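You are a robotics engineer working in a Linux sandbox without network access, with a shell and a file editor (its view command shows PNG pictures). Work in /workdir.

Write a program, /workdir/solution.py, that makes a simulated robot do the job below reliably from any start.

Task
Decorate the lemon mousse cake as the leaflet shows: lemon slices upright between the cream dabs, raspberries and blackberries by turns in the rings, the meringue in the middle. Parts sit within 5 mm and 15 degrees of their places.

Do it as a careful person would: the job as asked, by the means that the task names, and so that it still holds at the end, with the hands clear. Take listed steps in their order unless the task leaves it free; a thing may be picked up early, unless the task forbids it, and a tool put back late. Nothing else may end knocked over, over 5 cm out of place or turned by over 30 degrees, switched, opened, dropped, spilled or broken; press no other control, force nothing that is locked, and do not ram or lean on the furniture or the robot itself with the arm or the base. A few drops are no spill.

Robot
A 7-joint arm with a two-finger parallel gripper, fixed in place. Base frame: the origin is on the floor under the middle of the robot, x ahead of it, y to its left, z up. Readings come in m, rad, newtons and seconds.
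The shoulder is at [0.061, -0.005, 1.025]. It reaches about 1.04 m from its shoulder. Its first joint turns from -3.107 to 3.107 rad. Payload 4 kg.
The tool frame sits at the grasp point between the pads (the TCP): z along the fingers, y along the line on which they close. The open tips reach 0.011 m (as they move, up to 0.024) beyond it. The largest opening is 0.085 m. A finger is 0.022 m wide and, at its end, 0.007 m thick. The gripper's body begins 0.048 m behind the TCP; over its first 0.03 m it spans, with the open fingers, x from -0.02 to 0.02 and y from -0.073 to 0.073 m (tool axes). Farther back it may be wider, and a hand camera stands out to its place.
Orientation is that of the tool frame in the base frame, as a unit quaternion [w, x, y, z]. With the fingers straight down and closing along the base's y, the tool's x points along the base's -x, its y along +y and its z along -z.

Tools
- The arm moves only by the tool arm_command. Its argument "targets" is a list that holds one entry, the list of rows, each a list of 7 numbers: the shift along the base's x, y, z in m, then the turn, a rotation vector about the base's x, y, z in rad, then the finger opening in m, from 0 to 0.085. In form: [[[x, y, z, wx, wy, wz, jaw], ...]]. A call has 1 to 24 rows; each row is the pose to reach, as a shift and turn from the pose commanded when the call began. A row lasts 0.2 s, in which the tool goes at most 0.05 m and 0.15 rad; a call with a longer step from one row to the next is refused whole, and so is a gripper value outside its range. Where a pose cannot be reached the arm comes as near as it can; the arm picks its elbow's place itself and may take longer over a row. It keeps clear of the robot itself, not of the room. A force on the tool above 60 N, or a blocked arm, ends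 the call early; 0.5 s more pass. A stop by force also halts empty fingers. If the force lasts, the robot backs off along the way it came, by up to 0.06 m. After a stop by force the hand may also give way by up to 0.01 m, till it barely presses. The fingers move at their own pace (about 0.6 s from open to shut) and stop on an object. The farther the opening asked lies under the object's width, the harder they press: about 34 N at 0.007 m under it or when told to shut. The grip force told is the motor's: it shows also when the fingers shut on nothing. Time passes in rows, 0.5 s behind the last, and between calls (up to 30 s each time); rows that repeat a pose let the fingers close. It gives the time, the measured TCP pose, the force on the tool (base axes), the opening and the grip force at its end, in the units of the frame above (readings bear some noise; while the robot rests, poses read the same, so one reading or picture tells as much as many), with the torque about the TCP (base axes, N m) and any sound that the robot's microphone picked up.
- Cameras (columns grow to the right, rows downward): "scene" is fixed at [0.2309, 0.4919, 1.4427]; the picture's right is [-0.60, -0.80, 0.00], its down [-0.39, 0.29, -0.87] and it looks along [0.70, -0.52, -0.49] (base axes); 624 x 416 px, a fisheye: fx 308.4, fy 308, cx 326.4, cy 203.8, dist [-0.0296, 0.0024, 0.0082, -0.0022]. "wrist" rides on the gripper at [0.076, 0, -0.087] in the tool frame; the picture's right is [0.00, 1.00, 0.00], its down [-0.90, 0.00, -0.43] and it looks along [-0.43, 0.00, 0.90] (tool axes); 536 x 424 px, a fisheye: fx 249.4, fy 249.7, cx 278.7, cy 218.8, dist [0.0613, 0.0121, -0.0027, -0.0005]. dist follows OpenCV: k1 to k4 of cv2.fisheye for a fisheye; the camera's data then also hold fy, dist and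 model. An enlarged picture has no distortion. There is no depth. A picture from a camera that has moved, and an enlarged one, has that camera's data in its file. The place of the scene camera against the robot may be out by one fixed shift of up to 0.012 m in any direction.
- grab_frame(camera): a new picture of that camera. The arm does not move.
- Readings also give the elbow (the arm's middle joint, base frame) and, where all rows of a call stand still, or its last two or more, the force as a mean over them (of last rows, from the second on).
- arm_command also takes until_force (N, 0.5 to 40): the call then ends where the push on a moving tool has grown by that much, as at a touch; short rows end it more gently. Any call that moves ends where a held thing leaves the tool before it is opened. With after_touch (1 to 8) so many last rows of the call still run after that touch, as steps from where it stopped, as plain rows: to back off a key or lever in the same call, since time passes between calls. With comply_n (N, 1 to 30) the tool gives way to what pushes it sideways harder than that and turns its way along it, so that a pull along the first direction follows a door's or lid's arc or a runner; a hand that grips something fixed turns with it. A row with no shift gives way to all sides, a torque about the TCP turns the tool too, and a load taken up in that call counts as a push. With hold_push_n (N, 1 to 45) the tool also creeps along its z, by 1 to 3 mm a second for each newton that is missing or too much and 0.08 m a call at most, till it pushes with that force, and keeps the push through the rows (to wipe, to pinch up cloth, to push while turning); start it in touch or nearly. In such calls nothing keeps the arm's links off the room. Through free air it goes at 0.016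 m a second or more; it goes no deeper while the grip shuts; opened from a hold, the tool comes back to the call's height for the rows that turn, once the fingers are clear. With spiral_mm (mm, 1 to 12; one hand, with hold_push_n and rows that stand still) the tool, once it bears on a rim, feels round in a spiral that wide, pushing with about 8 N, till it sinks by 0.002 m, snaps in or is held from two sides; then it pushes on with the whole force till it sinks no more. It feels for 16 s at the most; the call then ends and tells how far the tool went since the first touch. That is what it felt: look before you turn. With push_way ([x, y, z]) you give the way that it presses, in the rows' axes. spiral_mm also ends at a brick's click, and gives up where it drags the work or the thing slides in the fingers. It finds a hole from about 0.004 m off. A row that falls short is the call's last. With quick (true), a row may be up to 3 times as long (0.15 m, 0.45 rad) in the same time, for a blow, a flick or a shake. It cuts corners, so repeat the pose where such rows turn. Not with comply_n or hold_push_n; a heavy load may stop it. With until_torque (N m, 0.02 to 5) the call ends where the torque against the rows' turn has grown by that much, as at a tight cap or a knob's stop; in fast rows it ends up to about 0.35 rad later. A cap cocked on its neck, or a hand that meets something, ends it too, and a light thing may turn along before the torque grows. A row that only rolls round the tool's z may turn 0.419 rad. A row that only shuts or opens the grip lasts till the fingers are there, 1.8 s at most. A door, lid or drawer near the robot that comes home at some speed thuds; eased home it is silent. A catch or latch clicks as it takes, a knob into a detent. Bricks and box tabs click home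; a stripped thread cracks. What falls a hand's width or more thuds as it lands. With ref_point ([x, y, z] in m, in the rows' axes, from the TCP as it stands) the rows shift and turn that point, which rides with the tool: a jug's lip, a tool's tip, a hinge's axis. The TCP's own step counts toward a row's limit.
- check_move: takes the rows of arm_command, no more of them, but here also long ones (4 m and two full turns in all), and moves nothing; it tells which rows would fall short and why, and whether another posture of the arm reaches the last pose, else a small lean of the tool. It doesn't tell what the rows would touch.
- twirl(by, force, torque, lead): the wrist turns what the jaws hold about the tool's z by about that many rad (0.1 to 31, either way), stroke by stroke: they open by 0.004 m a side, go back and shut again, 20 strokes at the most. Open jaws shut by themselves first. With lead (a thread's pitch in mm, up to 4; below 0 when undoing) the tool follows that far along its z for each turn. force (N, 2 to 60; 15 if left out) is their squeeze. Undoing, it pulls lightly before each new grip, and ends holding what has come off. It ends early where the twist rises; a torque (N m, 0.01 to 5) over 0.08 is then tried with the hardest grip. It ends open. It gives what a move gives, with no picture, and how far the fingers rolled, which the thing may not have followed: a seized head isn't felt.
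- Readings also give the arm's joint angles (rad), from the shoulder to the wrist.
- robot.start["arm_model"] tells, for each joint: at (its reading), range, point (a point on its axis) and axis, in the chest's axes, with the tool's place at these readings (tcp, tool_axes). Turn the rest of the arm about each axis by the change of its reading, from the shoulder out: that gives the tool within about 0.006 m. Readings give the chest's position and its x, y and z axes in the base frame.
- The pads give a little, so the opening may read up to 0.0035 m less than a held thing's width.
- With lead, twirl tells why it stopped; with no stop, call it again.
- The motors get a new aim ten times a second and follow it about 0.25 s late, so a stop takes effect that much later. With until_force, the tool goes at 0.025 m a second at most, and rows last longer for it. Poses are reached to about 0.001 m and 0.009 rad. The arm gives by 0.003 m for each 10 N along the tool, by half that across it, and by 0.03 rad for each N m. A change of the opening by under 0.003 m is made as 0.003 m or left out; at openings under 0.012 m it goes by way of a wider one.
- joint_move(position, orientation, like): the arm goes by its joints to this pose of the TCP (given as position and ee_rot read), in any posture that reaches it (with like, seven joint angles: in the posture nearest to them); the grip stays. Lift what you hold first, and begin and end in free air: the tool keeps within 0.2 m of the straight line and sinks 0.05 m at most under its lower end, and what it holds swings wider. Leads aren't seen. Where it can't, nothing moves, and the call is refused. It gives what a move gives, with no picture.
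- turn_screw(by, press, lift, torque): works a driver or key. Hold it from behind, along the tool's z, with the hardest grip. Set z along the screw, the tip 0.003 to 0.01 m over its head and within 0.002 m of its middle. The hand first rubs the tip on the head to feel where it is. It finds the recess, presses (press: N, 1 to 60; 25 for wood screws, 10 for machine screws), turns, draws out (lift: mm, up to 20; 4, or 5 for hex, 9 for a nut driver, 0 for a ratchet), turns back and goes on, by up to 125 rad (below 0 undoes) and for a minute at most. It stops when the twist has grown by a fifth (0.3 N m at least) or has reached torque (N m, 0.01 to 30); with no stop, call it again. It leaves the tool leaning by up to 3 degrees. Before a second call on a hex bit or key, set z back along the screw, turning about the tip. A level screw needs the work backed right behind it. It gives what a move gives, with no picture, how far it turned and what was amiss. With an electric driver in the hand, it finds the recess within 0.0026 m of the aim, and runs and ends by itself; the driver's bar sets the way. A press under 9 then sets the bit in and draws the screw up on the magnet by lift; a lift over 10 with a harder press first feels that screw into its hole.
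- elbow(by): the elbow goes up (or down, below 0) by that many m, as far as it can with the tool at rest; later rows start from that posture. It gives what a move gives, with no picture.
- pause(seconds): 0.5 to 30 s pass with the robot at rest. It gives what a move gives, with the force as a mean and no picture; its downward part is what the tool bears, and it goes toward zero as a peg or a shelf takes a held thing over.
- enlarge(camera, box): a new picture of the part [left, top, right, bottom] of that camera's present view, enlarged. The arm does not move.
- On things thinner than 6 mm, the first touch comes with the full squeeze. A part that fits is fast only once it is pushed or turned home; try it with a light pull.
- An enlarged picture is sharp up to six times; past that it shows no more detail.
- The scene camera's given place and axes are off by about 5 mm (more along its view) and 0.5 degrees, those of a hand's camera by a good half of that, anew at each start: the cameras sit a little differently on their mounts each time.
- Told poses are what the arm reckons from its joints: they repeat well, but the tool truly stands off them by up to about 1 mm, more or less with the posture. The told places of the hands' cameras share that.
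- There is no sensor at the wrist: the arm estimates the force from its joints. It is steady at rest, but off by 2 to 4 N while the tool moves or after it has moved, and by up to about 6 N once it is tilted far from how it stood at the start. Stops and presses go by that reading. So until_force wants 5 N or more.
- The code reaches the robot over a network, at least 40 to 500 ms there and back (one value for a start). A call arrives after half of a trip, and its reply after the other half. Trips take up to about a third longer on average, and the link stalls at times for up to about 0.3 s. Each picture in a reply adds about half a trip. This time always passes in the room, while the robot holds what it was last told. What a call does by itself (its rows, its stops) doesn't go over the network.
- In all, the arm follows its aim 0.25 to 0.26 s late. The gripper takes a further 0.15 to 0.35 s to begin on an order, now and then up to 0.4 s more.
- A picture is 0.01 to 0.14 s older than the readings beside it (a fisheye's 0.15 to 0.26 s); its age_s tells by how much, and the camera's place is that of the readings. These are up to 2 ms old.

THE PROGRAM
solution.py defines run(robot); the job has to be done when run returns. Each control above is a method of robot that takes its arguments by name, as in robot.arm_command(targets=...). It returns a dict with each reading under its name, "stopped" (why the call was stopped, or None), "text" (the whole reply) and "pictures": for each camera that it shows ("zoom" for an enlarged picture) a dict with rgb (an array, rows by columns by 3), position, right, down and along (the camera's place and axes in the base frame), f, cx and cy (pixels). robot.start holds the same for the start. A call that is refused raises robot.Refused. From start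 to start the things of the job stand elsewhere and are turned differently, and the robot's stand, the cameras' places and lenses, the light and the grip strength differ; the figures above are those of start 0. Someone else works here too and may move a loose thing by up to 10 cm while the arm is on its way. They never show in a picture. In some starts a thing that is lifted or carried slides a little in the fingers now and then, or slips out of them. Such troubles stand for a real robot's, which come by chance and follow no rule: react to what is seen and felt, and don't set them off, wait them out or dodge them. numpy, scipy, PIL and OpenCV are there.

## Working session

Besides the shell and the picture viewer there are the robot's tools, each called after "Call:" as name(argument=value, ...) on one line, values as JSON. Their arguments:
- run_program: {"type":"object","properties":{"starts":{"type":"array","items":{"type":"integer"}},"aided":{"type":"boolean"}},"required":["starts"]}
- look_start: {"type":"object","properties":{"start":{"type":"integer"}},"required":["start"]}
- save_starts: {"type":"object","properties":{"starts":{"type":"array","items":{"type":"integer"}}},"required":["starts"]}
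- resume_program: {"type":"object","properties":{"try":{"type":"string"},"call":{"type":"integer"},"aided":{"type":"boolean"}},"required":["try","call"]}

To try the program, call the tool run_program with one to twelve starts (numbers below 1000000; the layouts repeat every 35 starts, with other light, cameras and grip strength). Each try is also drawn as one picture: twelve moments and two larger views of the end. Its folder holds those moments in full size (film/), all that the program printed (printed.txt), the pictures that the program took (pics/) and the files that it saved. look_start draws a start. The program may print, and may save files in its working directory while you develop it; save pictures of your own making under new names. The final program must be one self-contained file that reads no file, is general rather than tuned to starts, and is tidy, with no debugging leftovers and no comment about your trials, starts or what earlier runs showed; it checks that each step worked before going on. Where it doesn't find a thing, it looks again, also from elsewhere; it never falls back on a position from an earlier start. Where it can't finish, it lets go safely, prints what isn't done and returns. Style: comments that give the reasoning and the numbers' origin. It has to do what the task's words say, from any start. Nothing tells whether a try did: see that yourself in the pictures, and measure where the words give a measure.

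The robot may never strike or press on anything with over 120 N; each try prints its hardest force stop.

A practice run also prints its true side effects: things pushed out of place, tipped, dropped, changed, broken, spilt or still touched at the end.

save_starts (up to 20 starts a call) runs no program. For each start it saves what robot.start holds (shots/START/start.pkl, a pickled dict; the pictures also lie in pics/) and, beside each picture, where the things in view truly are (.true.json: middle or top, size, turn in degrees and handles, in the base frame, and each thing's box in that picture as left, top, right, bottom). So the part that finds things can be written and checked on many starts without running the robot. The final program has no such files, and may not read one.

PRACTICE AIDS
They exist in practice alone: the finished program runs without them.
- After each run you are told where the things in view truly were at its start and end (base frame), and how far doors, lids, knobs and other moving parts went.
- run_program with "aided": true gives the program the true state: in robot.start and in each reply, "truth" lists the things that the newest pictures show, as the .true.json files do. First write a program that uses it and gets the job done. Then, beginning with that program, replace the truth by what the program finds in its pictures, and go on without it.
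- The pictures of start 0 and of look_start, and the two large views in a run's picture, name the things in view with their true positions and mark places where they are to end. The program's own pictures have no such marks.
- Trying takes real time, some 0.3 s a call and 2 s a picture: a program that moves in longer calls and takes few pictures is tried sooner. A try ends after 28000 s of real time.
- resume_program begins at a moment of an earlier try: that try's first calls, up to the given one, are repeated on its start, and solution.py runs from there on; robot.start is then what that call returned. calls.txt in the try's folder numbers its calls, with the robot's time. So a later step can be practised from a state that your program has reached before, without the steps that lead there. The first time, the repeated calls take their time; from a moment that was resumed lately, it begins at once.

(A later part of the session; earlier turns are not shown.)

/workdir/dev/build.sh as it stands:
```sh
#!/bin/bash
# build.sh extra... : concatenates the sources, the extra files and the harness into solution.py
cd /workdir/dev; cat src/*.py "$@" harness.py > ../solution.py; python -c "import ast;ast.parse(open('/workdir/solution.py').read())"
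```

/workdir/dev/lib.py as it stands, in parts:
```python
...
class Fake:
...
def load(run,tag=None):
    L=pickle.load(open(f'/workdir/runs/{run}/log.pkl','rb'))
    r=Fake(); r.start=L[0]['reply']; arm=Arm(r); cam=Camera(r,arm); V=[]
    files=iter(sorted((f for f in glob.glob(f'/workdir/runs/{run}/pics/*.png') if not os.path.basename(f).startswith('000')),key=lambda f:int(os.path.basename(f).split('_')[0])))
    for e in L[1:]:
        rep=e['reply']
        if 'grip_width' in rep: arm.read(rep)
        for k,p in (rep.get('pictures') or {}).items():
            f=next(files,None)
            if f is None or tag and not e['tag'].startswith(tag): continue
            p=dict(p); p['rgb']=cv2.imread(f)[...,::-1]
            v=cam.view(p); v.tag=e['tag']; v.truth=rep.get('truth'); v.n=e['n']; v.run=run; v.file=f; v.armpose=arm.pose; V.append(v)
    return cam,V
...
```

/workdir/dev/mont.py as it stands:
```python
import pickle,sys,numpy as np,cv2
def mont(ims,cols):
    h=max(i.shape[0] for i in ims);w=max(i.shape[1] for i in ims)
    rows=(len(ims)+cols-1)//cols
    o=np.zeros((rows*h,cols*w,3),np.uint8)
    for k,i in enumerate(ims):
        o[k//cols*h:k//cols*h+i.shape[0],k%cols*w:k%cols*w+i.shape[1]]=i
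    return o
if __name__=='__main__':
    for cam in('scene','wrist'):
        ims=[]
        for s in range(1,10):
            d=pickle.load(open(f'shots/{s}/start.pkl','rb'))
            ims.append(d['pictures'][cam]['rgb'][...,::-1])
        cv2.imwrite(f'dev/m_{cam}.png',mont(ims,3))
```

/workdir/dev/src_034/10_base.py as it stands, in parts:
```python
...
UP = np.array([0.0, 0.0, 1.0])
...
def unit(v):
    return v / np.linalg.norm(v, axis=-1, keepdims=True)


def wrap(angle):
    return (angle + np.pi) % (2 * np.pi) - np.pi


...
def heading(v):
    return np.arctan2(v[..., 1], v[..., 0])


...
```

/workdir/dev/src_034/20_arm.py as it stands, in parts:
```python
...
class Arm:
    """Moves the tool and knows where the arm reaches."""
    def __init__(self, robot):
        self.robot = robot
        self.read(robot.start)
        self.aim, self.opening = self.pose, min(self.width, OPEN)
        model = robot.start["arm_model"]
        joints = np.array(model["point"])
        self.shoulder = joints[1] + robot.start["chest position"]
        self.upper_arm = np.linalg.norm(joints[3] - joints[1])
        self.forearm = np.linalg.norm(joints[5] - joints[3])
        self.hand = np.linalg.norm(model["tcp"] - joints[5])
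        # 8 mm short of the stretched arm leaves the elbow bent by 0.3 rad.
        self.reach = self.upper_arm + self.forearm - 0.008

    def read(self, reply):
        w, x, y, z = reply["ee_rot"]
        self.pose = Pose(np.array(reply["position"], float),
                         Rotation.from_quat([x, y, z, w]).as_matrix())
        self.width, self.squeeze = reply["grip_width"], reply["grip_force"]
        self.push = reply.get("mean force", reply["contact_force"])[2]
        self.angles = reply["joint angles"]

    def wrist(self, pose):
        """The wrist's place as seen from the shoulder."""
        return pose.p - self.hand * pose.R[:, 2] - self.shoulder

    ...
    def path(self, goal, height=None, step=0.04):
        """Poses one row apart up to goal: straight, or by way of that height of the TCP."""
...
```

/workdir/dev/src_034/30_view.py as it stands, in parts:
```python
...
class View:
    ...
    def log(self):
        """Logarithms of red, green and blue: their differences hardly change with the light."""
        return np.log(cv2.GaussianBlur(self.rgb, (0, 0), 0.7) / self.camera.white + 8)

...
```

```bash
cd /workdir/dev; cat > t_swiv.py <<'E'
from lib import *
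rows=[]
for r in sorted(glob.glob('/workdir/runs/03[134]*')+glob.glob('/workdir/runs/02[5-8]*')):
    if not os.path.exists(r+'/log.pkl'): continue
    L=pickle.load(open(r+'/log.pkl','rb')); f=Fake(); f.start=L[0]['reply']; arm=Arm(f); S=[]
    for e in L:
        rep=e['reply']
        if 'elbow' not in rep or 'grip_width' not in rep: continue
        arm.read(rep); w=unit(arm.wrist(arm.pose)); el=np.array(rep['elbow'])-arm.shoulder
        side=unit(np.cross(UP,w)); top=np.cross(w,side)
        S.append((np.arctan2(el@side,el@top), wrap(arm.angles[0]-heading(w)),el@side))
    S=np.array(S); rows.append(S[10:])
    print(r[14:],'swivel start %.2f'%S[0,0],'range',S[10:,0].min().round(2),S[10:,0].max().round(2),'med',np.median(S[:,0]).round(2)) if np.abs(S[10:,0]).max()>0.55 else None
A=np.vstack(rows); print(len(rows),np.percentile(A[:,0],[0,1,10,50,90,99,100]), [np.mean(np.abs(A[:,0])>t).round(3) for t in (.2,.3,.4,.5)])
E
./py t_swiv.py; cat > x_stuck.py <<'E'


def run(robot):
    w = robot._r.start['grip_width']; arm = Arm(robot)
    def tell(r):
        arm.read(r); u = unit(arm.wrist(arm.pose)); el = np.array(r['elbow']) - arm.shoulder; side = unit(np.cross(UP, u))
        print(r['clock'], {k: np.round(r[k], 4).tolist() for k in ('position', 'joint angles', 'elbow')}, 'swivel %.2f' % np.arctan2(el @ side, el @ np.cross(u, side)), r['stopped'])
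    tell(robot.pause(seconds=0.5))
    for by in (0.02, 0.2, 0.2):
        r = robot.elbow(by=by); tell(r); print(r['text'].split('elbow:')[-1][20:260].replace('\n', ' | '))
    tell(robot.arm_command(targets=[[[0, 0, 0.03 * k, 0, 0, 0, w] for k in (1, 2, 3, 4)]]))
E
./build.sh x_stuck.py
```

```text
025_start20 swivel start -0.01 range -0.46 1.31 med 0.52
025_start21 swivel start -0.21 range -1.1 0.43 med -0.37
025_start22 swivel start 0.25 range -0.72 0.51 med -0.08
025_start24 swivel start 0.12 range -0.57 0.57 med 0.07
025_start26 swivel start -0.12 range -0.58 0.75 med -0.08
025_start27 swivel start -0.04 range -0.47 0.6 med -0.07
026_start28 swivel start -0.01 range -1.19 0.55 med -0.12
026_start29 swivel start -1.11 range -1.74 0.18 med -0.43
026_start30 swivel start -0.01 range -1.18 0.58 med -0.26
026_start31 swivel start -0.00 range -0.85 1.06 med 0.03
027_start32 swivel start -0.05 range -0.92 0.67 med -0.04
027_start33 swivel start -0.36 range -1.06 0.04 med -0.55
027_start34 swivel start -0.23 range -0.34 0.74 med 0.35
027_start36 swivel start -0.00 range -0.88 0.58 med -0.16
028_start37 swivel start -0.02 range -0.19 1.46 med 0.42
028_start38 swivel start 0.28 range -0.57 0.71 med 0.18
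028_start39 swivel start -0.51 range -1.15 0.04 med -0.52
028_start40 swivel start 0.19 range -0.65 0.48 med -0.09
028_start42 swivel start -0.01 range -0.36 1.2 med 0.47
028_start55 swivel start -0.02 range -0.96 0.84 med 0.07
031_start45 swivel start -0.03 range 0.16 0.6 med 0.56
031_start50 swivel start -0.01 range 0.23 1.23 med 0.58
031_start52 swivel start -0.03 range -1.07 1.03 med 0.51
033_start1045 swivel start -0.02 range -0.2 0.89 med 0.24
034_start2100 swivel start -0.49 range -1.0 0.5 med -0.18
034_start2103 swivel start -1.12 range -0.83 0.33 med -0.21
034_start2106 swivel start -0.24 range -1.64 0.23 med -0.7
034_start2109 swivel start -0.01 range -0.7 0.61 med -0.11
034_start2111 swivel start -0.32 range -1.1 0.08 med -0.47
034_start2115 swivel start 0.89 range -0.47 0.85 med 0.15
034_start2117 swivel start -0.03 range -1.41 0.63 med -0.52
034_start2118 swivel start -0.01 range -1.11 0.59 med -0.27
034_start2119 swivel start -0.50 range -1.13 -0.09 med -0.72
034_start2122 swivel start -0.44 range -0.83 0.26 med -0.33
034_start2123 swivel start -0.17 range -0.26 0.64 med 0.12
034_start2130 swivel start -0.52 range -1.03 0.05 med -0.53
39 [-1.7404 -1.0978 -0.6772 -0.0967  0.4983  0.8816  1.4636] [np.float64(0.69), np.float64(0.558), np.float64(0.423), np.float64(0.294)]
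```

Call:
resume_program(try="036_start70028", call=159)

```text
start 70028: the program ran to its end; ended at 304 s after 5 calls; force stops 0; side effects: none; picture: runs/038_start70028/film.png
truly, at the start (base frame, m): lemon mousse cake middle [0.496, 0.383, 0.784], turned -105.0 degrees; lemon slice middle [0.357, 0.517, 0.76], turned -135.0 degrees; lemon slice middle [0.336, 0.538, 0.76], turned -135.0 degrees; lemon slice middle [0.314, 0.56, 0.76], turned -135.0 degrees; lemon slice middle [0.292, 0.582, 0.76], turned -135.0 degrees; lemon slice middle [0.27, 0.604, 0.76], turned -135.0 degrees; lemon slice middle [0.248, 0.626, 0.76], turned -135.0 degrees; raspberry middle [0.687, 0.247, 0.759], turned 50.0 degrees; blackberry middle [0.689, 0.305, 0.75], turned 137.0 degrees; raspberry middle [0.787, 0.13, 0.75], turned 50.0 degrees; blackberry middle [0.657, 0.172, 0.761], turned 142.0 degrees; raspberry middle [0.656, 0.108, 0.751], turned -168.0 degrees; blackberry middle [0.765, 0.221, 0.753], turned 91.0 degrees; toasted meringue middle [0.733, 0.175, 0.764], turned 135.0 degrees; fruit slice rack middle [0.303, 0.571, 0.748], turned -45.0 degrees
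truly, at the end (base frame, m): lemon mousse cake middle [0.496, 0.383, 0.784], turned -105.0 degrees; lemon slice middle [0.561, 0.401, 0.83], turned -165.0 degrees; lemon slice middle [0.513, 0.449, 0.83], turned -105.0 degrees; lemon slice middle [0.544, 0.336, 0.83], turned 135.0 degrees; lemon slice middle [0.292, 0.582, 0.76], turned -135.0 degrees; lemon slice middle [0.27, 0.604, 0.76], turned -135.0 degrees; lemon slice middle [0.248, 0.626, 0.76], turned -135.0 degrees; raspberry middle [0.687, 0.247, 0.759], turned 50.0 degrees; blackberry middle [0.689, 0.305, 0.75], turned 137.0 degrees; raspberry middle [0.787, 0.13, 0.75], turned 50.0 degrees; blackberry middle [0.657, 0.172, 0.761], turned 142.0 degrees; raspberry middle [0.656, 0.108, 0.751], turned -168.0 degrees; blackberry middle [0.765, 0.221, 0.753], turned 91.0 degrees; toasted meringue middle [0.497, 0.384, 0.834], turned 167.0 degrees; fruit slice rack middle [0.303, 0.571, 0.748], turned -45.0 degrees; china berry board middle [0.684, 0.19, 0.744], turned -45.0 degrees
298.6 {'position': [0.398, 0.3045, 0.9431], 'joint angles': [1.922, 0.593, 1.208, 2.004, -0.089, 0.579, -0.967], 'elbow': [-0.014, 0.229, 1.3701]} swivel 0.62 None
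299.8 {'position': [0.398, 0.3045, 0.9432], 'joint angles': [1.922, 0.593, 1.208, 2.004, -0.089, 0.579, -0.967], 'elbow': [-0.014, 0.229, 1.3701]} swivel 0.62 None
701] | chest position: [0.0001, -0.0, 1.0247] | chest axes: [[1.0, 0.0, 0.0], [0.0, 1.0, 0.0], [0.0, 0.0, 1.0]]
301.1 {'position': [0.398, 0.3045, 0.9431], 'joint angles': [1.922, 0.593, 1.208, 2.004, -0.089, 0.579, -0.967], 'elbow': [-0.014, 0.229, 1.3701]} swivel 0.62 None
701] | out of reach, approached as far as the arm can: row 1 | chest position: [0.0001, -0.0, 1.0247] | chest axes: [[1.0, 0.0, 0.0], [0.0, 1.0, 0.0], [0.0, 0.0, 1.0]]
302.4 {'position': [0.3981, 0.3045, 0.9432], 'joint angles': [1.922, 0.593, 1.208, 2.004, -0.089, 0.579, -0.967], 'elbow': [-0.014, 0.229, 1.3701]} swivel 0.62 None
701] | out of reach, approached as far as the arm can: row 1 | chest position: [0.0001, -0.0, 1.0247] | chest axes: [[1.0, 0.0, 0.0], [0.0, 1.0, 0.0], [0.0, 0.0, 1.0]]
303.5 {'position': [0.398, 0.3045, 0.9432], 'joint angles': [1.922, 0.593, 1.208, 2.004, -0.089, 0.579, -0.967], 'elbow': [-0.014, 0.229, 1.3701]} swivel 0.62 None
```

```bash
cd /workdir/dev; wc -l src/*; cat src/20_arm.py; cat x_stuck.py
```

```text
    14 src/00_doc.py
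    91 src/10_base.py
   201 src/20_arm.py
   131 src/30_view.py
    64 src/40_edges.py
   161 src/50_cake.py
   285 src/60_parts.py
   185 src/65_faces.py
   390 src/70_table.py
   225 src/80_plan.py
   443 src/90_job.py
  2190 total
# ------------------------------------------------------------------ hand and arm

OPEN = 0.085


def tip_depth(opening):
    """How far the tips reach beyond the TCP: 11 mm open, 24 mm shut, on a 57.5 mm link's arc."""
    return np.sqrt(0.0575 ** 2 - (opening / 2 - 0.0057) ** 2) - 0.033


def box_points(low, high, spacing):
    """Points all over the faces of a box."""
    ticks = [np.linspace(a, b, 2 + int(abs(b - a) / spacing)) for a, b in zip(low, high)]
    grid = np.stack(np.meshgrid(*ticks), -1).reshape(-1, 3)
    return grid[(np.isclose(grid, low) | np.isclose(grid, high)).any(1)]


def finger_boxes(opening):
    """The fingers as boxes (low corner, high corner, point spacing) in the tool frame.

    They follow the robot's description and the hand camera's picture.
    """
    tip, half = tip_depth(opening), opening / 2
    sizes = [(0.011, half + 0.0075, tip - 0.038, tip, 0.005),  # the pad and what backs it
             (0.011, half + 0.014, tip - 0.038, tip - 0.005, 0.007),
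             (0.015, half + 0.031, tip - 0.066, tip - 0.033, 0.011)]
    # The outer link, some 14 mm thick, runs from the finger to a crank that turns as it shuts.
    crank = 0.575 - np.arcsin((half - 0.0057) / 0.0575)
    for y, z in np.linspace([half + 0.0257, tip - 0.051],
                            [0.0306 + 0.0317 * np.cos(crank), 0.0317 * np.sin(crank) - 0.0835], 5):
        sizes.append((0.021, y + 0.008, z - 0.016, z + 0.008, 0.014))
    boxes = [((-x, half, low), (x, outer, high), spacing) for x, outer, low, high, spacing in sizes]
    return boxes + [(np.multiply(low, [1, -1, 1]), np.multiply(high, [1, -1, 1]), spacing)
                    for low, high, spacing in boxes]


# The rest of the hand is given about 5 mm more than it has.
BULK = [((-0.023, -0.045, -0.100), (0.023, 0.045, -0.045), 0.015),   # knuckles
        ((-0.033, -0.040, -0.100), (0.033, 0.040, -0.070), 0.020),   # palm
        ((-0.047, -0.047, -0.330), (0.047, 0.047, -0.090), 0.030),   # body, wrist
        ((-0.058, -0.021, -0.129), (-0.033, 0.021, -0.081), 0.020),  # plug
        ((0.058, -0.022, -0.122), (0.103, 0.022, -0.076), 0.015),    # camera
        ((0.035, -0.049, -0.179), (0.082, 0.049, -0.136), 0.020)]    # its mount


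@lru_cache
def hand_points(*openings):
    """Points all over the hand, with the fingers at each of these openings."""
    return np.vstack([box_points(*box) for box in sum(map(finger_boxes, openings), BULK)])


class Arm:
    """Moves the tool and knows where the arm reaches."""

    def __init__(self, robot):
        self.robot = robot
        self.read(robot.start)
        self.aim, self.opening = self.pose, min(self.width, OPEN)
        model = robot.start["arm_model"]
        joints = np.array(model["point"])
        self.shoulder = joints[1] + robot.start["chest position"]
        self.upper_arm = np.linalg.norm(joints[3] - joints[1])
        self.forearm = np.linalg.norm(joints[5] - joints[3])
        self.hand = np.linalg.norm(model["tcp"] - joints[5])
        # 8 mm short of the stretched arm leaves the elbow bent by 0.3 rad.
        self.reach = self.upper_arm + self.forearm - 0.008

    def read(self, reply):
        w, x, y, z = reply["ee_rot"]
        self.pose = Pose(np.array(reply["position"], float),
                         Rotation.from_quat([x, y, z, w]).as_matrix())
        self.width, self.squeeze = reply["grip_width"], reply["grip_force"]
        self.push = reply.get("mean force", reply["contact_force"])[2]
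        self.angles = reply["joint angles"]

    def wrist(self, pose):
        """The wrist's place as seen from the shoulder."""
        return pose.p - self.hand * pose.R[:, 2] - self.shoulder

    def joints(self, pose):
        """Elbow bend and the three wrist angles, with the elbow straight above the arm's line."""
        a, b, wrist = self.upper_arm, self.forearm, self.wrist(pose)
        elbow = np.arccos(np.clip((wrist @ wrist - a * a - b * b) / (2 * a * b), -1, 1))
        slope = (np.arctan2(np.hypot(*wrist[:2]), wrist[2]) + elbow
                 - np.arctan2(b * np.sin(elbow), a + b * np.cos(elbow)))
        out = level(heading(wrist))
        forearm = np.sin(slope) * out + np.cos(slope) * UP
        x, y, z = pose.R.T
        hinge = unit(np.cross(forearm, z) + 1e-9)
        return (elbow, angle_between(hinge, np.cross(UP, out)), angle_between(forearm, z),
                np.arctan2(x @ hinge, -y @ hinge))

    def strain(self, pose):
        """0 for an easy posture, growing towards the joints' ends, infinite if out of reach.

        The bounds keep 0.15 to 0.35 rad from the ends in arm_model and from the straight wrist.
        """
        if np.linalg.norm(self.wrist(pose)) > self.reach:
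            return np.inf
        elbow, twist, bend, roll = self.joints(pose)
        if elbow > 2.35 or twist > 1.6 or not 0.35 < bend < 1.88 or abs(roll) > 2.7:
            return np.inf
        return (max(0, 0.6 - elbow) + max(0, 0.7 - bend) + max(0, bend - 1.65)
                + max(0, abs(roll) - 2.0) + 0.05 * abs(roll))

    def lean_and_heading(self, pose, roll):
        """Splits a tool's turn into a lean and a heading, unwound as the last joint is."""
        across = np.cross(-UP, pose.R[:, 2])
        lean = across * angle_between(-UP, pose.R[:, 2]) / max(np.linalg.norm(across), 1e-9)
        near = heading(self.wrist(pose)) + roll
        return np.r_[lean, near + wrap(heading(turn(-lean) @ pose.R[:, 0]) - near)]

    def path(self, goal, height=None, step=0.04):
        """Poses one row apart up to goal: straight, or by way of that height of the TCP."""
        start = self.lean_and_heading(self.aim, self.angles[6])
        end = self.lean_and_heading(goal, self.joints(goal)[3])
        corners = [np.r_[self.aim.p, start], np.r_[goal.p, end]]
        if height is not None:
            corners[1:1] = [np.r_[c[:2], max(c[2], height), c[3:]] for c in corners]
        poses = []
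        for a, b in zip(corners, corners[1:]):
            rows = max(np.linalg.norm((b - a)[:3]) / step, np.linalg.norm((b - a)[3:]) / 0.12)
            for c in np.linspace(a, b, int(np.ceil(rows)) + 1)[1:]:
                poses.append(self.drawn_in(Pose(c[:3], turn(c[3:6]) @ tool_axes(c[6]))))
        return poses[:-1] + [goal]

    def drawn_in(self, pose):
        """The pose, drawn level towards the shoulder as far as the arm's length demands."""
        wrist = self.wrist(pose)
        excess = np.hypot(*wrist[:2]) - np.sqrt(max(self.reach ** 2 - wrist[2] ** 2, 0))
        return pose.shifted(-max(excess, 0) * level(heading(wrist)))

    def command(self, poses, **options):
        """One call. Its rows count from the pose last commanded, which self.aim keeps track of."""
        rows = [[*(pose.p - self.aim.p), *rotvec(pose.R @ self.aim.R.T), self.opening]
                for pose in poses]
        try:
            reply = self.robot.arm_command(targets=[np.array(rows).tolist()], **options)
        except self.robot.Refused as refusal:
            raise Trouble(f"a move was refused: {refusal}")
        self.read(reply)
        miss = np.r_[self.pose.p - poses[-1].p, rotvec(self.pose.R @ poses[-1].R.T)]
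        if reply["stopped"] or np.linalg.norm(miss[:3]) > 0.005 or np.linalg.norm(miss[3:]) > 0.05:
            self.aim = self.pose
            raise Trouble(f"a move ended early: {reply['stopped'] or 'out of reach'}")
        # The arm stops some 0.3 mm off at random; only what persists is worth correcting.
        self.aim = poses[-1].nudged(0.25 * miss)

    def follow(self, poses, opening=None):
        """Runs through the poses and lets the arm settle for two rows at the last."""
        if opening is not None:
            self.opening = opening
        for first in range(0, len(poses), 22):
            batch = poses[first:first + 22]
            self.command(batch + batch[-1:] * 2)

    def move(self, goal, step=0.04, opening=None):
        self.follow(self.path(goal, step=step), opening)

    def lower(self, goal):
        """A short move among things, which ends at a touch. 8 N is twice the force's error."""
        self.command(self.path(goal, step=0.015) + [goal] * 2, until_force=8)

    def untangle(self):
        """Near the base the shoulder may turn round backwards, and its joint soon meets its end.

        Then the arm rises and changes to the posture that the reach above is reckoned for.
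        Tells whether it has moved.
        """
        way = heading(self.wrist(self.pose))
        if self.angles[1] > 0 or abs(wrap(self.angles[0] - way)) < 1.5:
            return False
        height = max(self.shoulder[2] + 0.05, self.aim.p[2])
        with suppress(Trouble):  # at a joint's end it still rises, if not quite straight
            self.move(Pose(np.r_[self.aim.p[:2], height], self.aim.R))
        goal = Pose(0.53 * level(way) + height * UP, tool_axes(way))
        elbow, _, bend, roll = self.joints(goal)
        x, y, z, w = Rotation.from_matrix(goal.R).as_quat().tolist()
        if self.pose.p[2] > self.shoulder[2] - 0.05:  # joint_move may sink by 0.05 m
            with suppress(self.robot.Refused):
                self.read(self.robot.joint_move(
                    position=goal.p.tolist(), orientation=[w, x, y, z],
                    like=[float(angle) for angle in (way, 0.4, 0, elbow, 0, bend, roll)]))
                self.aim = self.pose
        say('UNTANGLE', np.array(self.angles))  #DBG
        return True

    def jaws(self, opening):
        self.opening = opening
        self.command([self.aim])

    def squeezes(self, count):
        """Fresh readings of the grip force: up to 0.2 N if empty, else good to about 0.35 N."""
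        for _ in range(count):
            self.read(self.robot.pause(seconds=0.5))
            yield self.squeeze

    def feels_something(self):
        return self.squeeze > 0.35 or any(squeeze > 0.35 for squeeze in self.squeezes(8))




def run(robot):
    w = robot._r.start['grip_width']; arm = Arm(robot)
    def tell(r):
        arm.read(r); u = unit(arm.wrist(arm.pose)); el = np.array(r['elbow']) - arm.shoulder; side = unit(np.cross(UP, u))
        print(r['clock'], {k: np.round(r[k], 4).tolist() for k in ('position', 'joint angles', 'elbow')}, 'swivel %.2f' % np.arctan2(el @ side, el @ np.cross(u, side)), r['stopped'])
    tell(robot.pause(seconds=0.5))
    for by in (0.02, 0.2, 0.2):
        r = robot.elbow(by=by); tell(r); print(r['text'].split('elbow:')[-1][20:260].replace('\n', ' | '))
    tell(robot.arm_command(targets=[[[0, 0, 0.03 * k, 0, 0, 0, w] for k in (1, 2, 3, 4)]]))
```

```bash
cd /workdir/dev; cat src/90_job.py
```

```text
# ------------------------------------------------------------------ the job

class Job:
    """Looks, takes one part a step nearer to its place, looks again; and so on till all is done."""

    def __init__(self, robot):
        self.arm = Arm(robot)
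        self.camera = Camera(robot, self.arm)
        # A fit to a picture that shows something unforeseen may fail in numpy or OpenCV, too.
        self.mishaps = (Trouble, robot.Refused, ValueError, IndexError, ArithmeticError, cv2.error)
        self.world = self.planner = None
        self.overview = None  # the last picture of the whole table
        self.held = None      # the part in the fingers, in the tool frame
        self.missing = None   # the kind of a part that has just gone astray
        self.leads = []       # guesses at where such a part may lie
        self.failed = []      # the guesses at which nothing was found
        self.balked = []      # the parts that were found but not picked up, once for each attempt
        self.latest = self.arm.shoulder  # where a part was last taken, set aside or lost
        self.touched = False  # whether a part has been handled since the last final look

    def travel(self, goal, opening=None):
        if opening is not None and not self.held:
            self.arm.opening = opening
        self.arm.follow(self.planner.route(goal, self.held))
        if self.arm.untangle():
            self.arm.follow(self.planner.route(goal, self.held))

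    def look_from(self, target, eyes, **options):
        self.travel(self.planner.viewpoint(target, eyes, **options))

    def inward(self, point):
        return level(heading(self.arm.shoulder - point))

    # Looking

    def find_cake(self):
        """Looks round from above, beginning ahead and to the left, where the scene camera is."""
        self.arm.untangle()
        height = self.arm.shoulder[2] + 0.08
        for way in (0.6, 0.2, 1.0, -0.2, 1.4):
            goal = Pose(0.5 * level(way) + height * UP, tool_axes(way, 0.3))
            self.arm.follow(self.arm.path(goal, height), OPEN)
            cake = find_cake(self.camera.frame())
            if cake is not None:
                return cake
        raise Trouble("the cake is nowhere to be seen")

    def get_bearings(self):
        """Finds the cake, measures the camera's mount on it, and looks what stands round it."""
        self.world = World(self.find_cake(), self.arm.shoulder)
        self.planner = Planner(self.arm, self.camera, self.world)
        middle, views = self.world.cake.p, []
        for swing in (1.4, -1.4):
            aside = 0.03 * level(heading(-self.inward(middle)) + swing)
            self.look_from(middle, [(0, middle + aside + 0.24 * UP)], swings=[swing], back=0.4)
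            _Rec.tag = 'cake'  #DBG
            views.append(self.camera.zoom(middle, 0.13))
        _Rec.tag = 'tips'  #DBG
        fingers = self.camera.zoom(self.arm.pose(np.array([0.005, 0, 0.005])), 0.06)
        cake = calibrate(self.camera, views, fingers)
        # The ring nearest to the robot gets a raspberry, as the front one does on the leaflet.
        sixths = round((heading(self.inward(cake.p)) - heading(cake.R[:, 0])) / (np.pi / 3) - 0.5)
        self.world.cake = Pose(cake.p, turn(sixths * np.pi / 3 * UP) @ cake.R)
        say('cake', cake.p, 'mount', (self.camera.mount.p - self.camera.told_mount.p) * 1e3, 'white', self.camera.white)  #DBG
        self.look_from(cake.p, [(0, cake.p + 0.36 * UP)], back=0.45)
        _Rec.tag = 'leaflet'  #DBG
        self.world.read_table(self.camera.frame())

    def survey(self, aside=0.0):
        """Maps the table from above the cake, or from that far to one side of it."""
        world = self.world
        inward = self.inward(world.cake.p)
        over = world.cake.p + aside * np.cross(UP, inward)
        self.look_from(over, [(10 * by, over + by * inward + (0.32 if aside else 0.40) * UP)
                              for by in (0.06, 0.12, 0.18)], back=0.08)
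        _Rec.tag = 'survey'  #DBG
        view = self.camera.frame()
        if not world.track_cake(view):
            raise Trouble("the cake is not to be made out")
        world.read_table(view)
        say('survey', world.cake.p, [sum(p.kind is k for p in world.loose) for k in (MERINGUE, SLICE, RASPBERRY, BLACKBERRY)], 'strays', len(world.strays), 'placed', len(world.placed), 'board', bool(world.board), 'rack', bool(world.rack), 'leaflet', bool(world.leaflet))  #DBG
        if not aside:
            if self.missing and self.overview:
                self.leads += world.changes(self.overview, view, self.missing)
                say('leads', [(np.round(p.middle, 3), err(p)) for p in self.leads])  #DBG
            self.overview = view

    def from_above(self, middle):
        """Two close views of a point, 0.11 m apart."""
        inward = self.inward(middle)
        self.look_from(middle, [(3 * by, middle + by * inward + 0.26 * UP)
                                for by in (0.02, 0.06, 0.10, 0.14)])
        _Rec.tag = 'A ' + _Rec.kind  #DBG
        first = self.camera.zoom(middle, 0.075)
        self.look_from(middle, [(-0.2 * way @ inward, first.eye.p + 0.11 * way)
                                for way in level(around(12))])
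        _Rec.tag = 'B ' + _Rec.kind  #DBG
        return [first, self.camera.zoom(middle, 0.075)]

    def from_the_sides(self, middle, radius, ways):
        """Two views at 32 degrees to the plumb line, from two of the (cost, level way) pairs."""
        views = []
        for _ in range(2):
            eyes = [(cost, middle + 0.135 * way + 0.215 * UP) for cost, way in ways]
            self.look_from(middle, eyes, swings=np.arange(-2.4, 2.5, 0.3), back=0.35)
            _Rec.tag = 'side ' + _Rec.kind  #DBG
            views.append(self.camera.zoom(middle, radius))
            taken = level(heading(views[0].eye.p - middle))
            # A third of a turn on is best: no face is edge-on to both, and depths come out well.
            ways = [(cost + abs(way @ taken + 0.5), way) for cost, way in ways if way @ taken < 0.6]
        return views

    def examine(self, guess):
        """Measures a part and what lies next to it from close by, and returns it."""
        world, kind, middle = self.world, guess.kind, guess.middle
        _Rec.kind = kind.name  #DBG
        ways = level(around(12) + heading(guess.pose.R[:, 0]))
        if kind is SLICE:
            # From 30 degrees to either side of a face's normal, both views show it well.
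            views = self.from_the_sides(middle, 0.065, [
                (4 * abs(abs(way @ guess.pose.R[:, 1]) - 0.87), way) for way in ways])
        elif kind is MERINGUE and guess not in world.loose:
            # Only on the board does it show well from above.
            views = self.from_the_sides(middle, 0.065, [(0, way) for way in ways])
        else:
            views = self.from_above(middle)
        # Measuring the cake in the same views cancels much of their errors.
        if world.on_cake(guess) and not any(map(world.track_cake, views)):
            raise Trouble("the cake has been moved")
        world.forget(guess, ROUGH)
        if kind is SLICE:
            near = [part for part in world.decoration
                    if part.kind is SLICE and gap(part.middle, middle) < 0.08]
            found = world.slices(views, middle, 0.045, [guess] + near)
        else:
            found = []
            for other in [guess] + world.loose:
                if other.kind is not SLICE and gap(other.middle, middle) < 0.055:
                    with suppress(Trouble):
                        found.append(world.locate(other, views))
        found = [part for part in found if not world.is_placed(part)]
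        world.note(found)
        _, part = cheapest((gap(part.middle, middle), part) for part in found if part.kind is kind)
        if part is None:
            raise Trouble(f"the {kind.name} is not where it seemed")
        return part

    def inspect(self):
        """Looks the whole cake over. What does not clearly sit at its place counts as a stray."""
        world = self.world
        _Rec.kind = 'cake'  #DBG
        views = self.from_the_sides(world.cake.p, 0.11, [
            (0, way) for way in level(around(6) + heading(world.cake.R[:, 0]))])
        if not all(world.track_cake(view) for view in views):
            raise Trouble("the cake has been moved")
        goals = world.decoration
        found = world.slices(views, world.cake.p, CAKE_RADIUS,
                             [goal for goal in goals if goal.kind is SLICE])
        for goal in goals:
            if goal.kind is not SLICE:
                with suppress(Trouble):
                    found.append(world.locate(goal, views))
        for place, goal in zip(world.placed[:], goals):
            if not any(sits(part, goal) for part in found):
                say('DOUBT', place.kind.name, PLACES.index(place), err(goal))  #DBG
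                world.placed.remove(place)
                world.strays.append(goal)
        world.note([part for part in found if part.kind is SLICE])

    def likeliest(self, kind):
        """The most promising guess at a part of this kind, and its cost, which failures raise."""
        world = self.world
        # If all else fails: from above, a slice next to the cake does not stand out from it.
        beside = [Part(SLICE, Pose(world.cake.p + 0.125 * level(way) - CAKE_HEIGHT * UP,
                                   turn((way + QUARTER) * UP))) for way in around(12)]
        # What lies astray on the cake comes first, as it may be in the way.
        ranks = ((-2, filter(world.on_cake, world.strays + world.loose)), (0, world.strays),
                 (0.3, world.loose), (1.5, self.leads + self.failed + self.balked), (4, beside))
        return cheapest((rank + times(part, self.failed) + 0.3 * times(part, self.balked)
                         + 0.2 * gap(part.middle, self.latest), part)
                        for rank, parts in ranks for part in parts if part.kind is kind)

    def choose(self, kind):
        """The part to go for next. If none is promising, it first looks from the sides."""
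        best = self.likeliest(kind)
        for aside in (0.2, -0.2):
            if best[0] > 2:
                with suppress(Trouble):
                    self.survey(aside)
                best = cheapest([best, self.likeliest(kind)])
        if best[1] is None:
            raise Trouble(f"no {kind.name} is to be seen")
        say('choose', best[0], best[1].middle)  #DBG
        return best[1]

    # Handling

    def close_on(self, grip):
        """Closes the fingers just so far that the part is felt.

        The fingers stop up to 1 mm off the opening asked, and a berry bursts if they are asked
        to go 1 mm further than it lets them. So each try begins clear of the part.
        """
        for press in grip.presses:
            if abs(self.arm.opening - grip.near) > 0.001:
                self.arm.jaws(grip.near)
            self.arm.jaws(grip.width - press)
            felt = [self.arm.squeeze, *self.arm.squeezes(3)]
            say('close', grip.width - press, self.arm.width, felt)  #DBG
            if np.mean(felt) > 0.5:
                return
        raise Trouble("the fingers found nothing")

    def look_again(self, part):
        """The part as it shows from just over it: someone may have moved it."""
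        kind = part.kind
        if kind is SLICE and gap(part.middle, self.world.cake.p) < PLATE_RADIUS + 0.05:
            return part  # its patch of yellow runs into the cake's
        _Rec.tag = 'hover ' + kind.name  #DBG
        view = self.camera.zoom(part.middle, 0.05)
        if kind is SLICE and face_likeness(view, fit_face([view], part)[0]) > LIKE_A_FACE:
            return part  # glare may bleach the yellow of one that lies, but its lines still show
        planes = self.world.outline([view], part, 0.004)
        off = np.abs(plane_offsets(planes, part)[1])
        say('hover', len(planes), np.median(off) * 1e3 if len(off) else None, err(part))  #DBG
        if len(planes) < 6 or np.median(off) > 0.002:
            raise Trouble(f"the {kind.name} has been moved")
        # This near, a round part's edges halve the error. A slice's face has told it better.
        if part.upright and kind is not SLICE and not self.world.on_cake(part):
            for reach in (0.003, 0.0015):
                planes = edge_planes(view, part, reach)
                part, _ = fit_planes(planes, part, [0.002, 0.002, 0], [0] * 3)
        say('refit', err(part))  #DBG
        return part

    def pick(self, part, hand, grip):
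        """Takes the part with this pose of the hand and lifts it."""
        arm = self.arm
        self.travel(backed_off(hand, HOVER), grip.wide)
        seen = self.look_again(part)
        hand = hand.shifted(seen.pose.p - part.pose.p)
        arm.lower(hand)
        self.world.forget(part)
        self.latest = part.middle
        # Closing brings the part into the middle between the pads.
        pose = arm.pose.inverse() * seen.pose
        self.held = Part(part.kind, pose.shifted([0, -pose(grip.waist * UP)[1], 0]), grip)
        self.close_on(grip)
        say('closed', err(self.held.moved(arm.pose)))  #DBG
        arm.move(backed_off(hand, HOVER), step=0.015)
        self.check_hold()
        say('lifted', err(self.held.moved(arm.pose)))  #DBG

    def push(self, part, start, end):
        """Pushes a part out of a nook where the fingers cannot get round it."""
        self.travel(start.shifted(HOVER * UP), 0.0)
        self.arm.lower(start)
        self.world.forget(part)
        self.latest = end.p
        self.arm.lower(end)
        self.arm.move(end.shifted(HOVER * UP), step=0.015)

    def check_hold(self):
        if not self.arm.feels_something():
            raise Trouble(f"the {self.held.kind.name} is no longer in the fingers")

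    def let_go(self, hand, part):
        """Lowers the held part till it touches, or at most to this pose, and lets it go.

        It may have slid down in the fingers. The arm's push grows by 3 N for each mm, its
        reading wanders by 1 N, and the cake dents from 7 N: so 1 mm steps, and a stop at 2.5 N.
        """
        arm, pushes = self.arm, []
        for height in np.arange(9, -1, -1) * 0.001:
            arm.move(backed_off(hand, height), step=0.015)
            pushes.append(arm.push)
            if arm.push - np.median(pushes) > 2.5:
                break
        say('pushes', np.round(pushes, 1), err(self.held.moved(arm.pose)))  #DBG
        grip, self.held = self.held.grip, None
        self.world.strays.append(part)
        arm.jaws(grip.free)
        arm.move(backed_off(hand, HOVER), step=0.015)

    def put(self, place):
        """Brings the held part to its place, with a fresh look at the cake twice on the way."""
        world, arm = self.world, self.arm
        _, hand = self.planner.onto_cake(self.held, place, world.blocks())
        if hand is None:
            return self.put_aside()
        self.planner.detours = 0
        goal = world.cake.inverse() * hand
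        say('put', PLACES.index(place), 'heading', np.degrees(wrap(heading(hand.R[:, 0]) - heading(hand.p))))  #DBG
        self.travel(backed_off(hand, HOVER))
        for height in (0.012, 0):
            before = world.cake
            _Rec.tag = 'over%d ' % (height * 1e3) + place.kind.name  #DBG
            if not world.track_cake(self.camera.frame()) or gap(world.cake.p, before.p) > 0.005:
                raise Trouble("the cake has been moved")
            self.check_hold()
            say('over', (world.cake.p - before.p) * 1e3, err(self.held.moved(arm.pose)))  #DBG
            hand = world.cake * goal
            if height:
                arm.lower(backed_off(hand, height))
        part = place.moved(world.cake)
        self.let_go(hand, part)
        with suppress(Trouble):
            self.examine(part)
        if place not in world.placed:
            self.missing = part.kind
            self.failed.append(part)
            raise Trouble(f"the {part.kind.name} is not seen to sit right")

    def put_aside(self):
        """Sets the held part down on bare table."""
        planner, blocks = self.planner, self.world.blocks()
        _, hand = planner.onto_table(self.held, planner.sites(self.arm.pose.p, blocks), blocks)
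        if hand is None:
            raise Trouble("there is no room on the table")
        planner.detours += 1
        part = self.held.moved(hand)
        self.latest = part.middle
        say('aside', part.pose.p, 'tilt', np.degrees(part.tilt))  #DBG
        self.travel(backed_off(hand, HOVER))
        self.check_hold()
        self.arm.lower(backed_off(hand, 0.012))
        drop = part.points[:, 2].min() - self.world.table
        self.let_go(hand, Part(part.kind, part.pose.shifted(-drop * UP)))

    def get_clear(self):
        """Finds out whether a part is still held, and lifts the hand clear."""
        arm = self.arm
        if self.held and not arm.feels_something():
            self.camera.frame(); say('LOST', [(t['centre'], t['tilt']) for t in _Rec.truth or () if self.held.kind.name in t['name'] and 'rack' not in t['name']], self.arm.pose.p)  #DBG
            lost, self.held = self.held, None
            self.missing, self.latest = lost.kind, arm.pose.p
            arm.jaws(lost.grip.free)
        if self.planner.room(arm.pose, self.world.blocks()) < 0.02:
            with suppress(Trouble):
                arm.move(backed_off(arm.aim, HOVER), step=0.015)
        arm.untangle()

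    # The order of things

    def open_places(self, kind):
        return [place for place in PLACES if place.kind is kind and place not in self.world.placed]

    def place_for(self, kind, near=None):
        """The open place nearest to a point, or else the farthest out, while there is most room."""
        def distance(place):
            middle = self.world.cake(place.middle)
            return -gap(middle, self.arm.shoulder) if near is None else gap(middle, near)

        return min(self.open_places(kind), key=distance)

    def step(self, kind):
        """One attempt to bring a part of this kind nearer to a place."""
        world = self.world
        self.survey()
        if self.held:
            return self.put(self.place_for(self.held.kind))
        if self.missing is SLICE:  # from above it does not show on the glaze
            self.inspect()
        self.missing = None
        guess = self.choose(kind)
        self.failed.append(guess)
        part = self.examine(guess)
        if world.is_placed(part) or not self.open_places(kind):
            return
        self.failed.pop()
        place = self.place_for(kind, part.middle if world.on_cake(part) else None)
        world.forget(part)  # it is not in its own way
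        grasp, stroke = self.planner.grasp(part, place), None
        # Pushing is the last resort: with its neighbours gone, the part may yet be taken.
        if not world.on_cake(part) and times(part, self.balked) > bool(grasp):
            stroke = self.planner.push(part)
        (world.strays if world.on_cake(part) else world.loose).append(part)
        self.balked.append(part)
        self.touched = True
        if stroke:
            return self.push(part, *stroke)
        if not grasp:
            raise Trouble(f"the {kind.name} cannot be got at")
        hand, grip, direct = grasp
        self.pick(part, hand, grip)
        self.balked.pop()
        self.put(place) if direct else self.put_aside()

    def persist(self, action, done, tries):
        """Repeats an action till it is done, or till it has come to nothing so often in a row."""
        troubles = 0
        for _ in range(4 * tries):
            if done() or troubles >= tries:
                break
            try:
                if self.planner:
                    self.planner.troubles = troubles
                    self.get_clear()
                say('---', troubles)  #DBG
                action()
                troubles = 0
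            except self.mishaps as mishap:
                say('TROUBLE', mishap if isinstance(mishap, Trouble) else _tb.format_exc(), 'at', self.arm.pose.p, _Rec.tag)  #DBG
                print(f"Looking again: {mishap}")
                troubles += 1

    def attempt(self, action, tries):
        """Tells whether the action has run through in one of so many tries."""
        results = []
        self.persist(lambda: results.append(action()), lambda: results, tries)
        return bool(results)

    def fill_places(self):
        """Goes through the leaflet's steps in their order."""
        for kind in (MERINGUE, SLICE, RASPBERRY, BLACKBERRY):
            self.persist(lambda: self.step(kind), lambda: not self.open_places(kind), 10)
            self.attempt(self.empty_hand, 3)

    def run(self):
        if not self.attempt(self.get_bearings, 4):
            return print("Not done: the cake was not found, and nothing has been touched.")
        self.fill_places()
        for _ in range(3):  # placing one part may have disturbed another
            if self.touched and self.attempt(self.final_look, 3):
                self.fill_places()
        self.attempt(self.survey, 3)  # this leaves the hand high above the table
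        for place in PLACES:
            if place not in self.world.placed:
                print(f"Not done: a {place.kind.name} is missing from its place.")
        report(self)  #DBG

    def empty_hand(self):
        if self.held:
            self.put_aside()

    def final_look(self):
        self.survey()
        self.inspect()
        self.touched = False


def run(robot):
    Job(robot).run()
```

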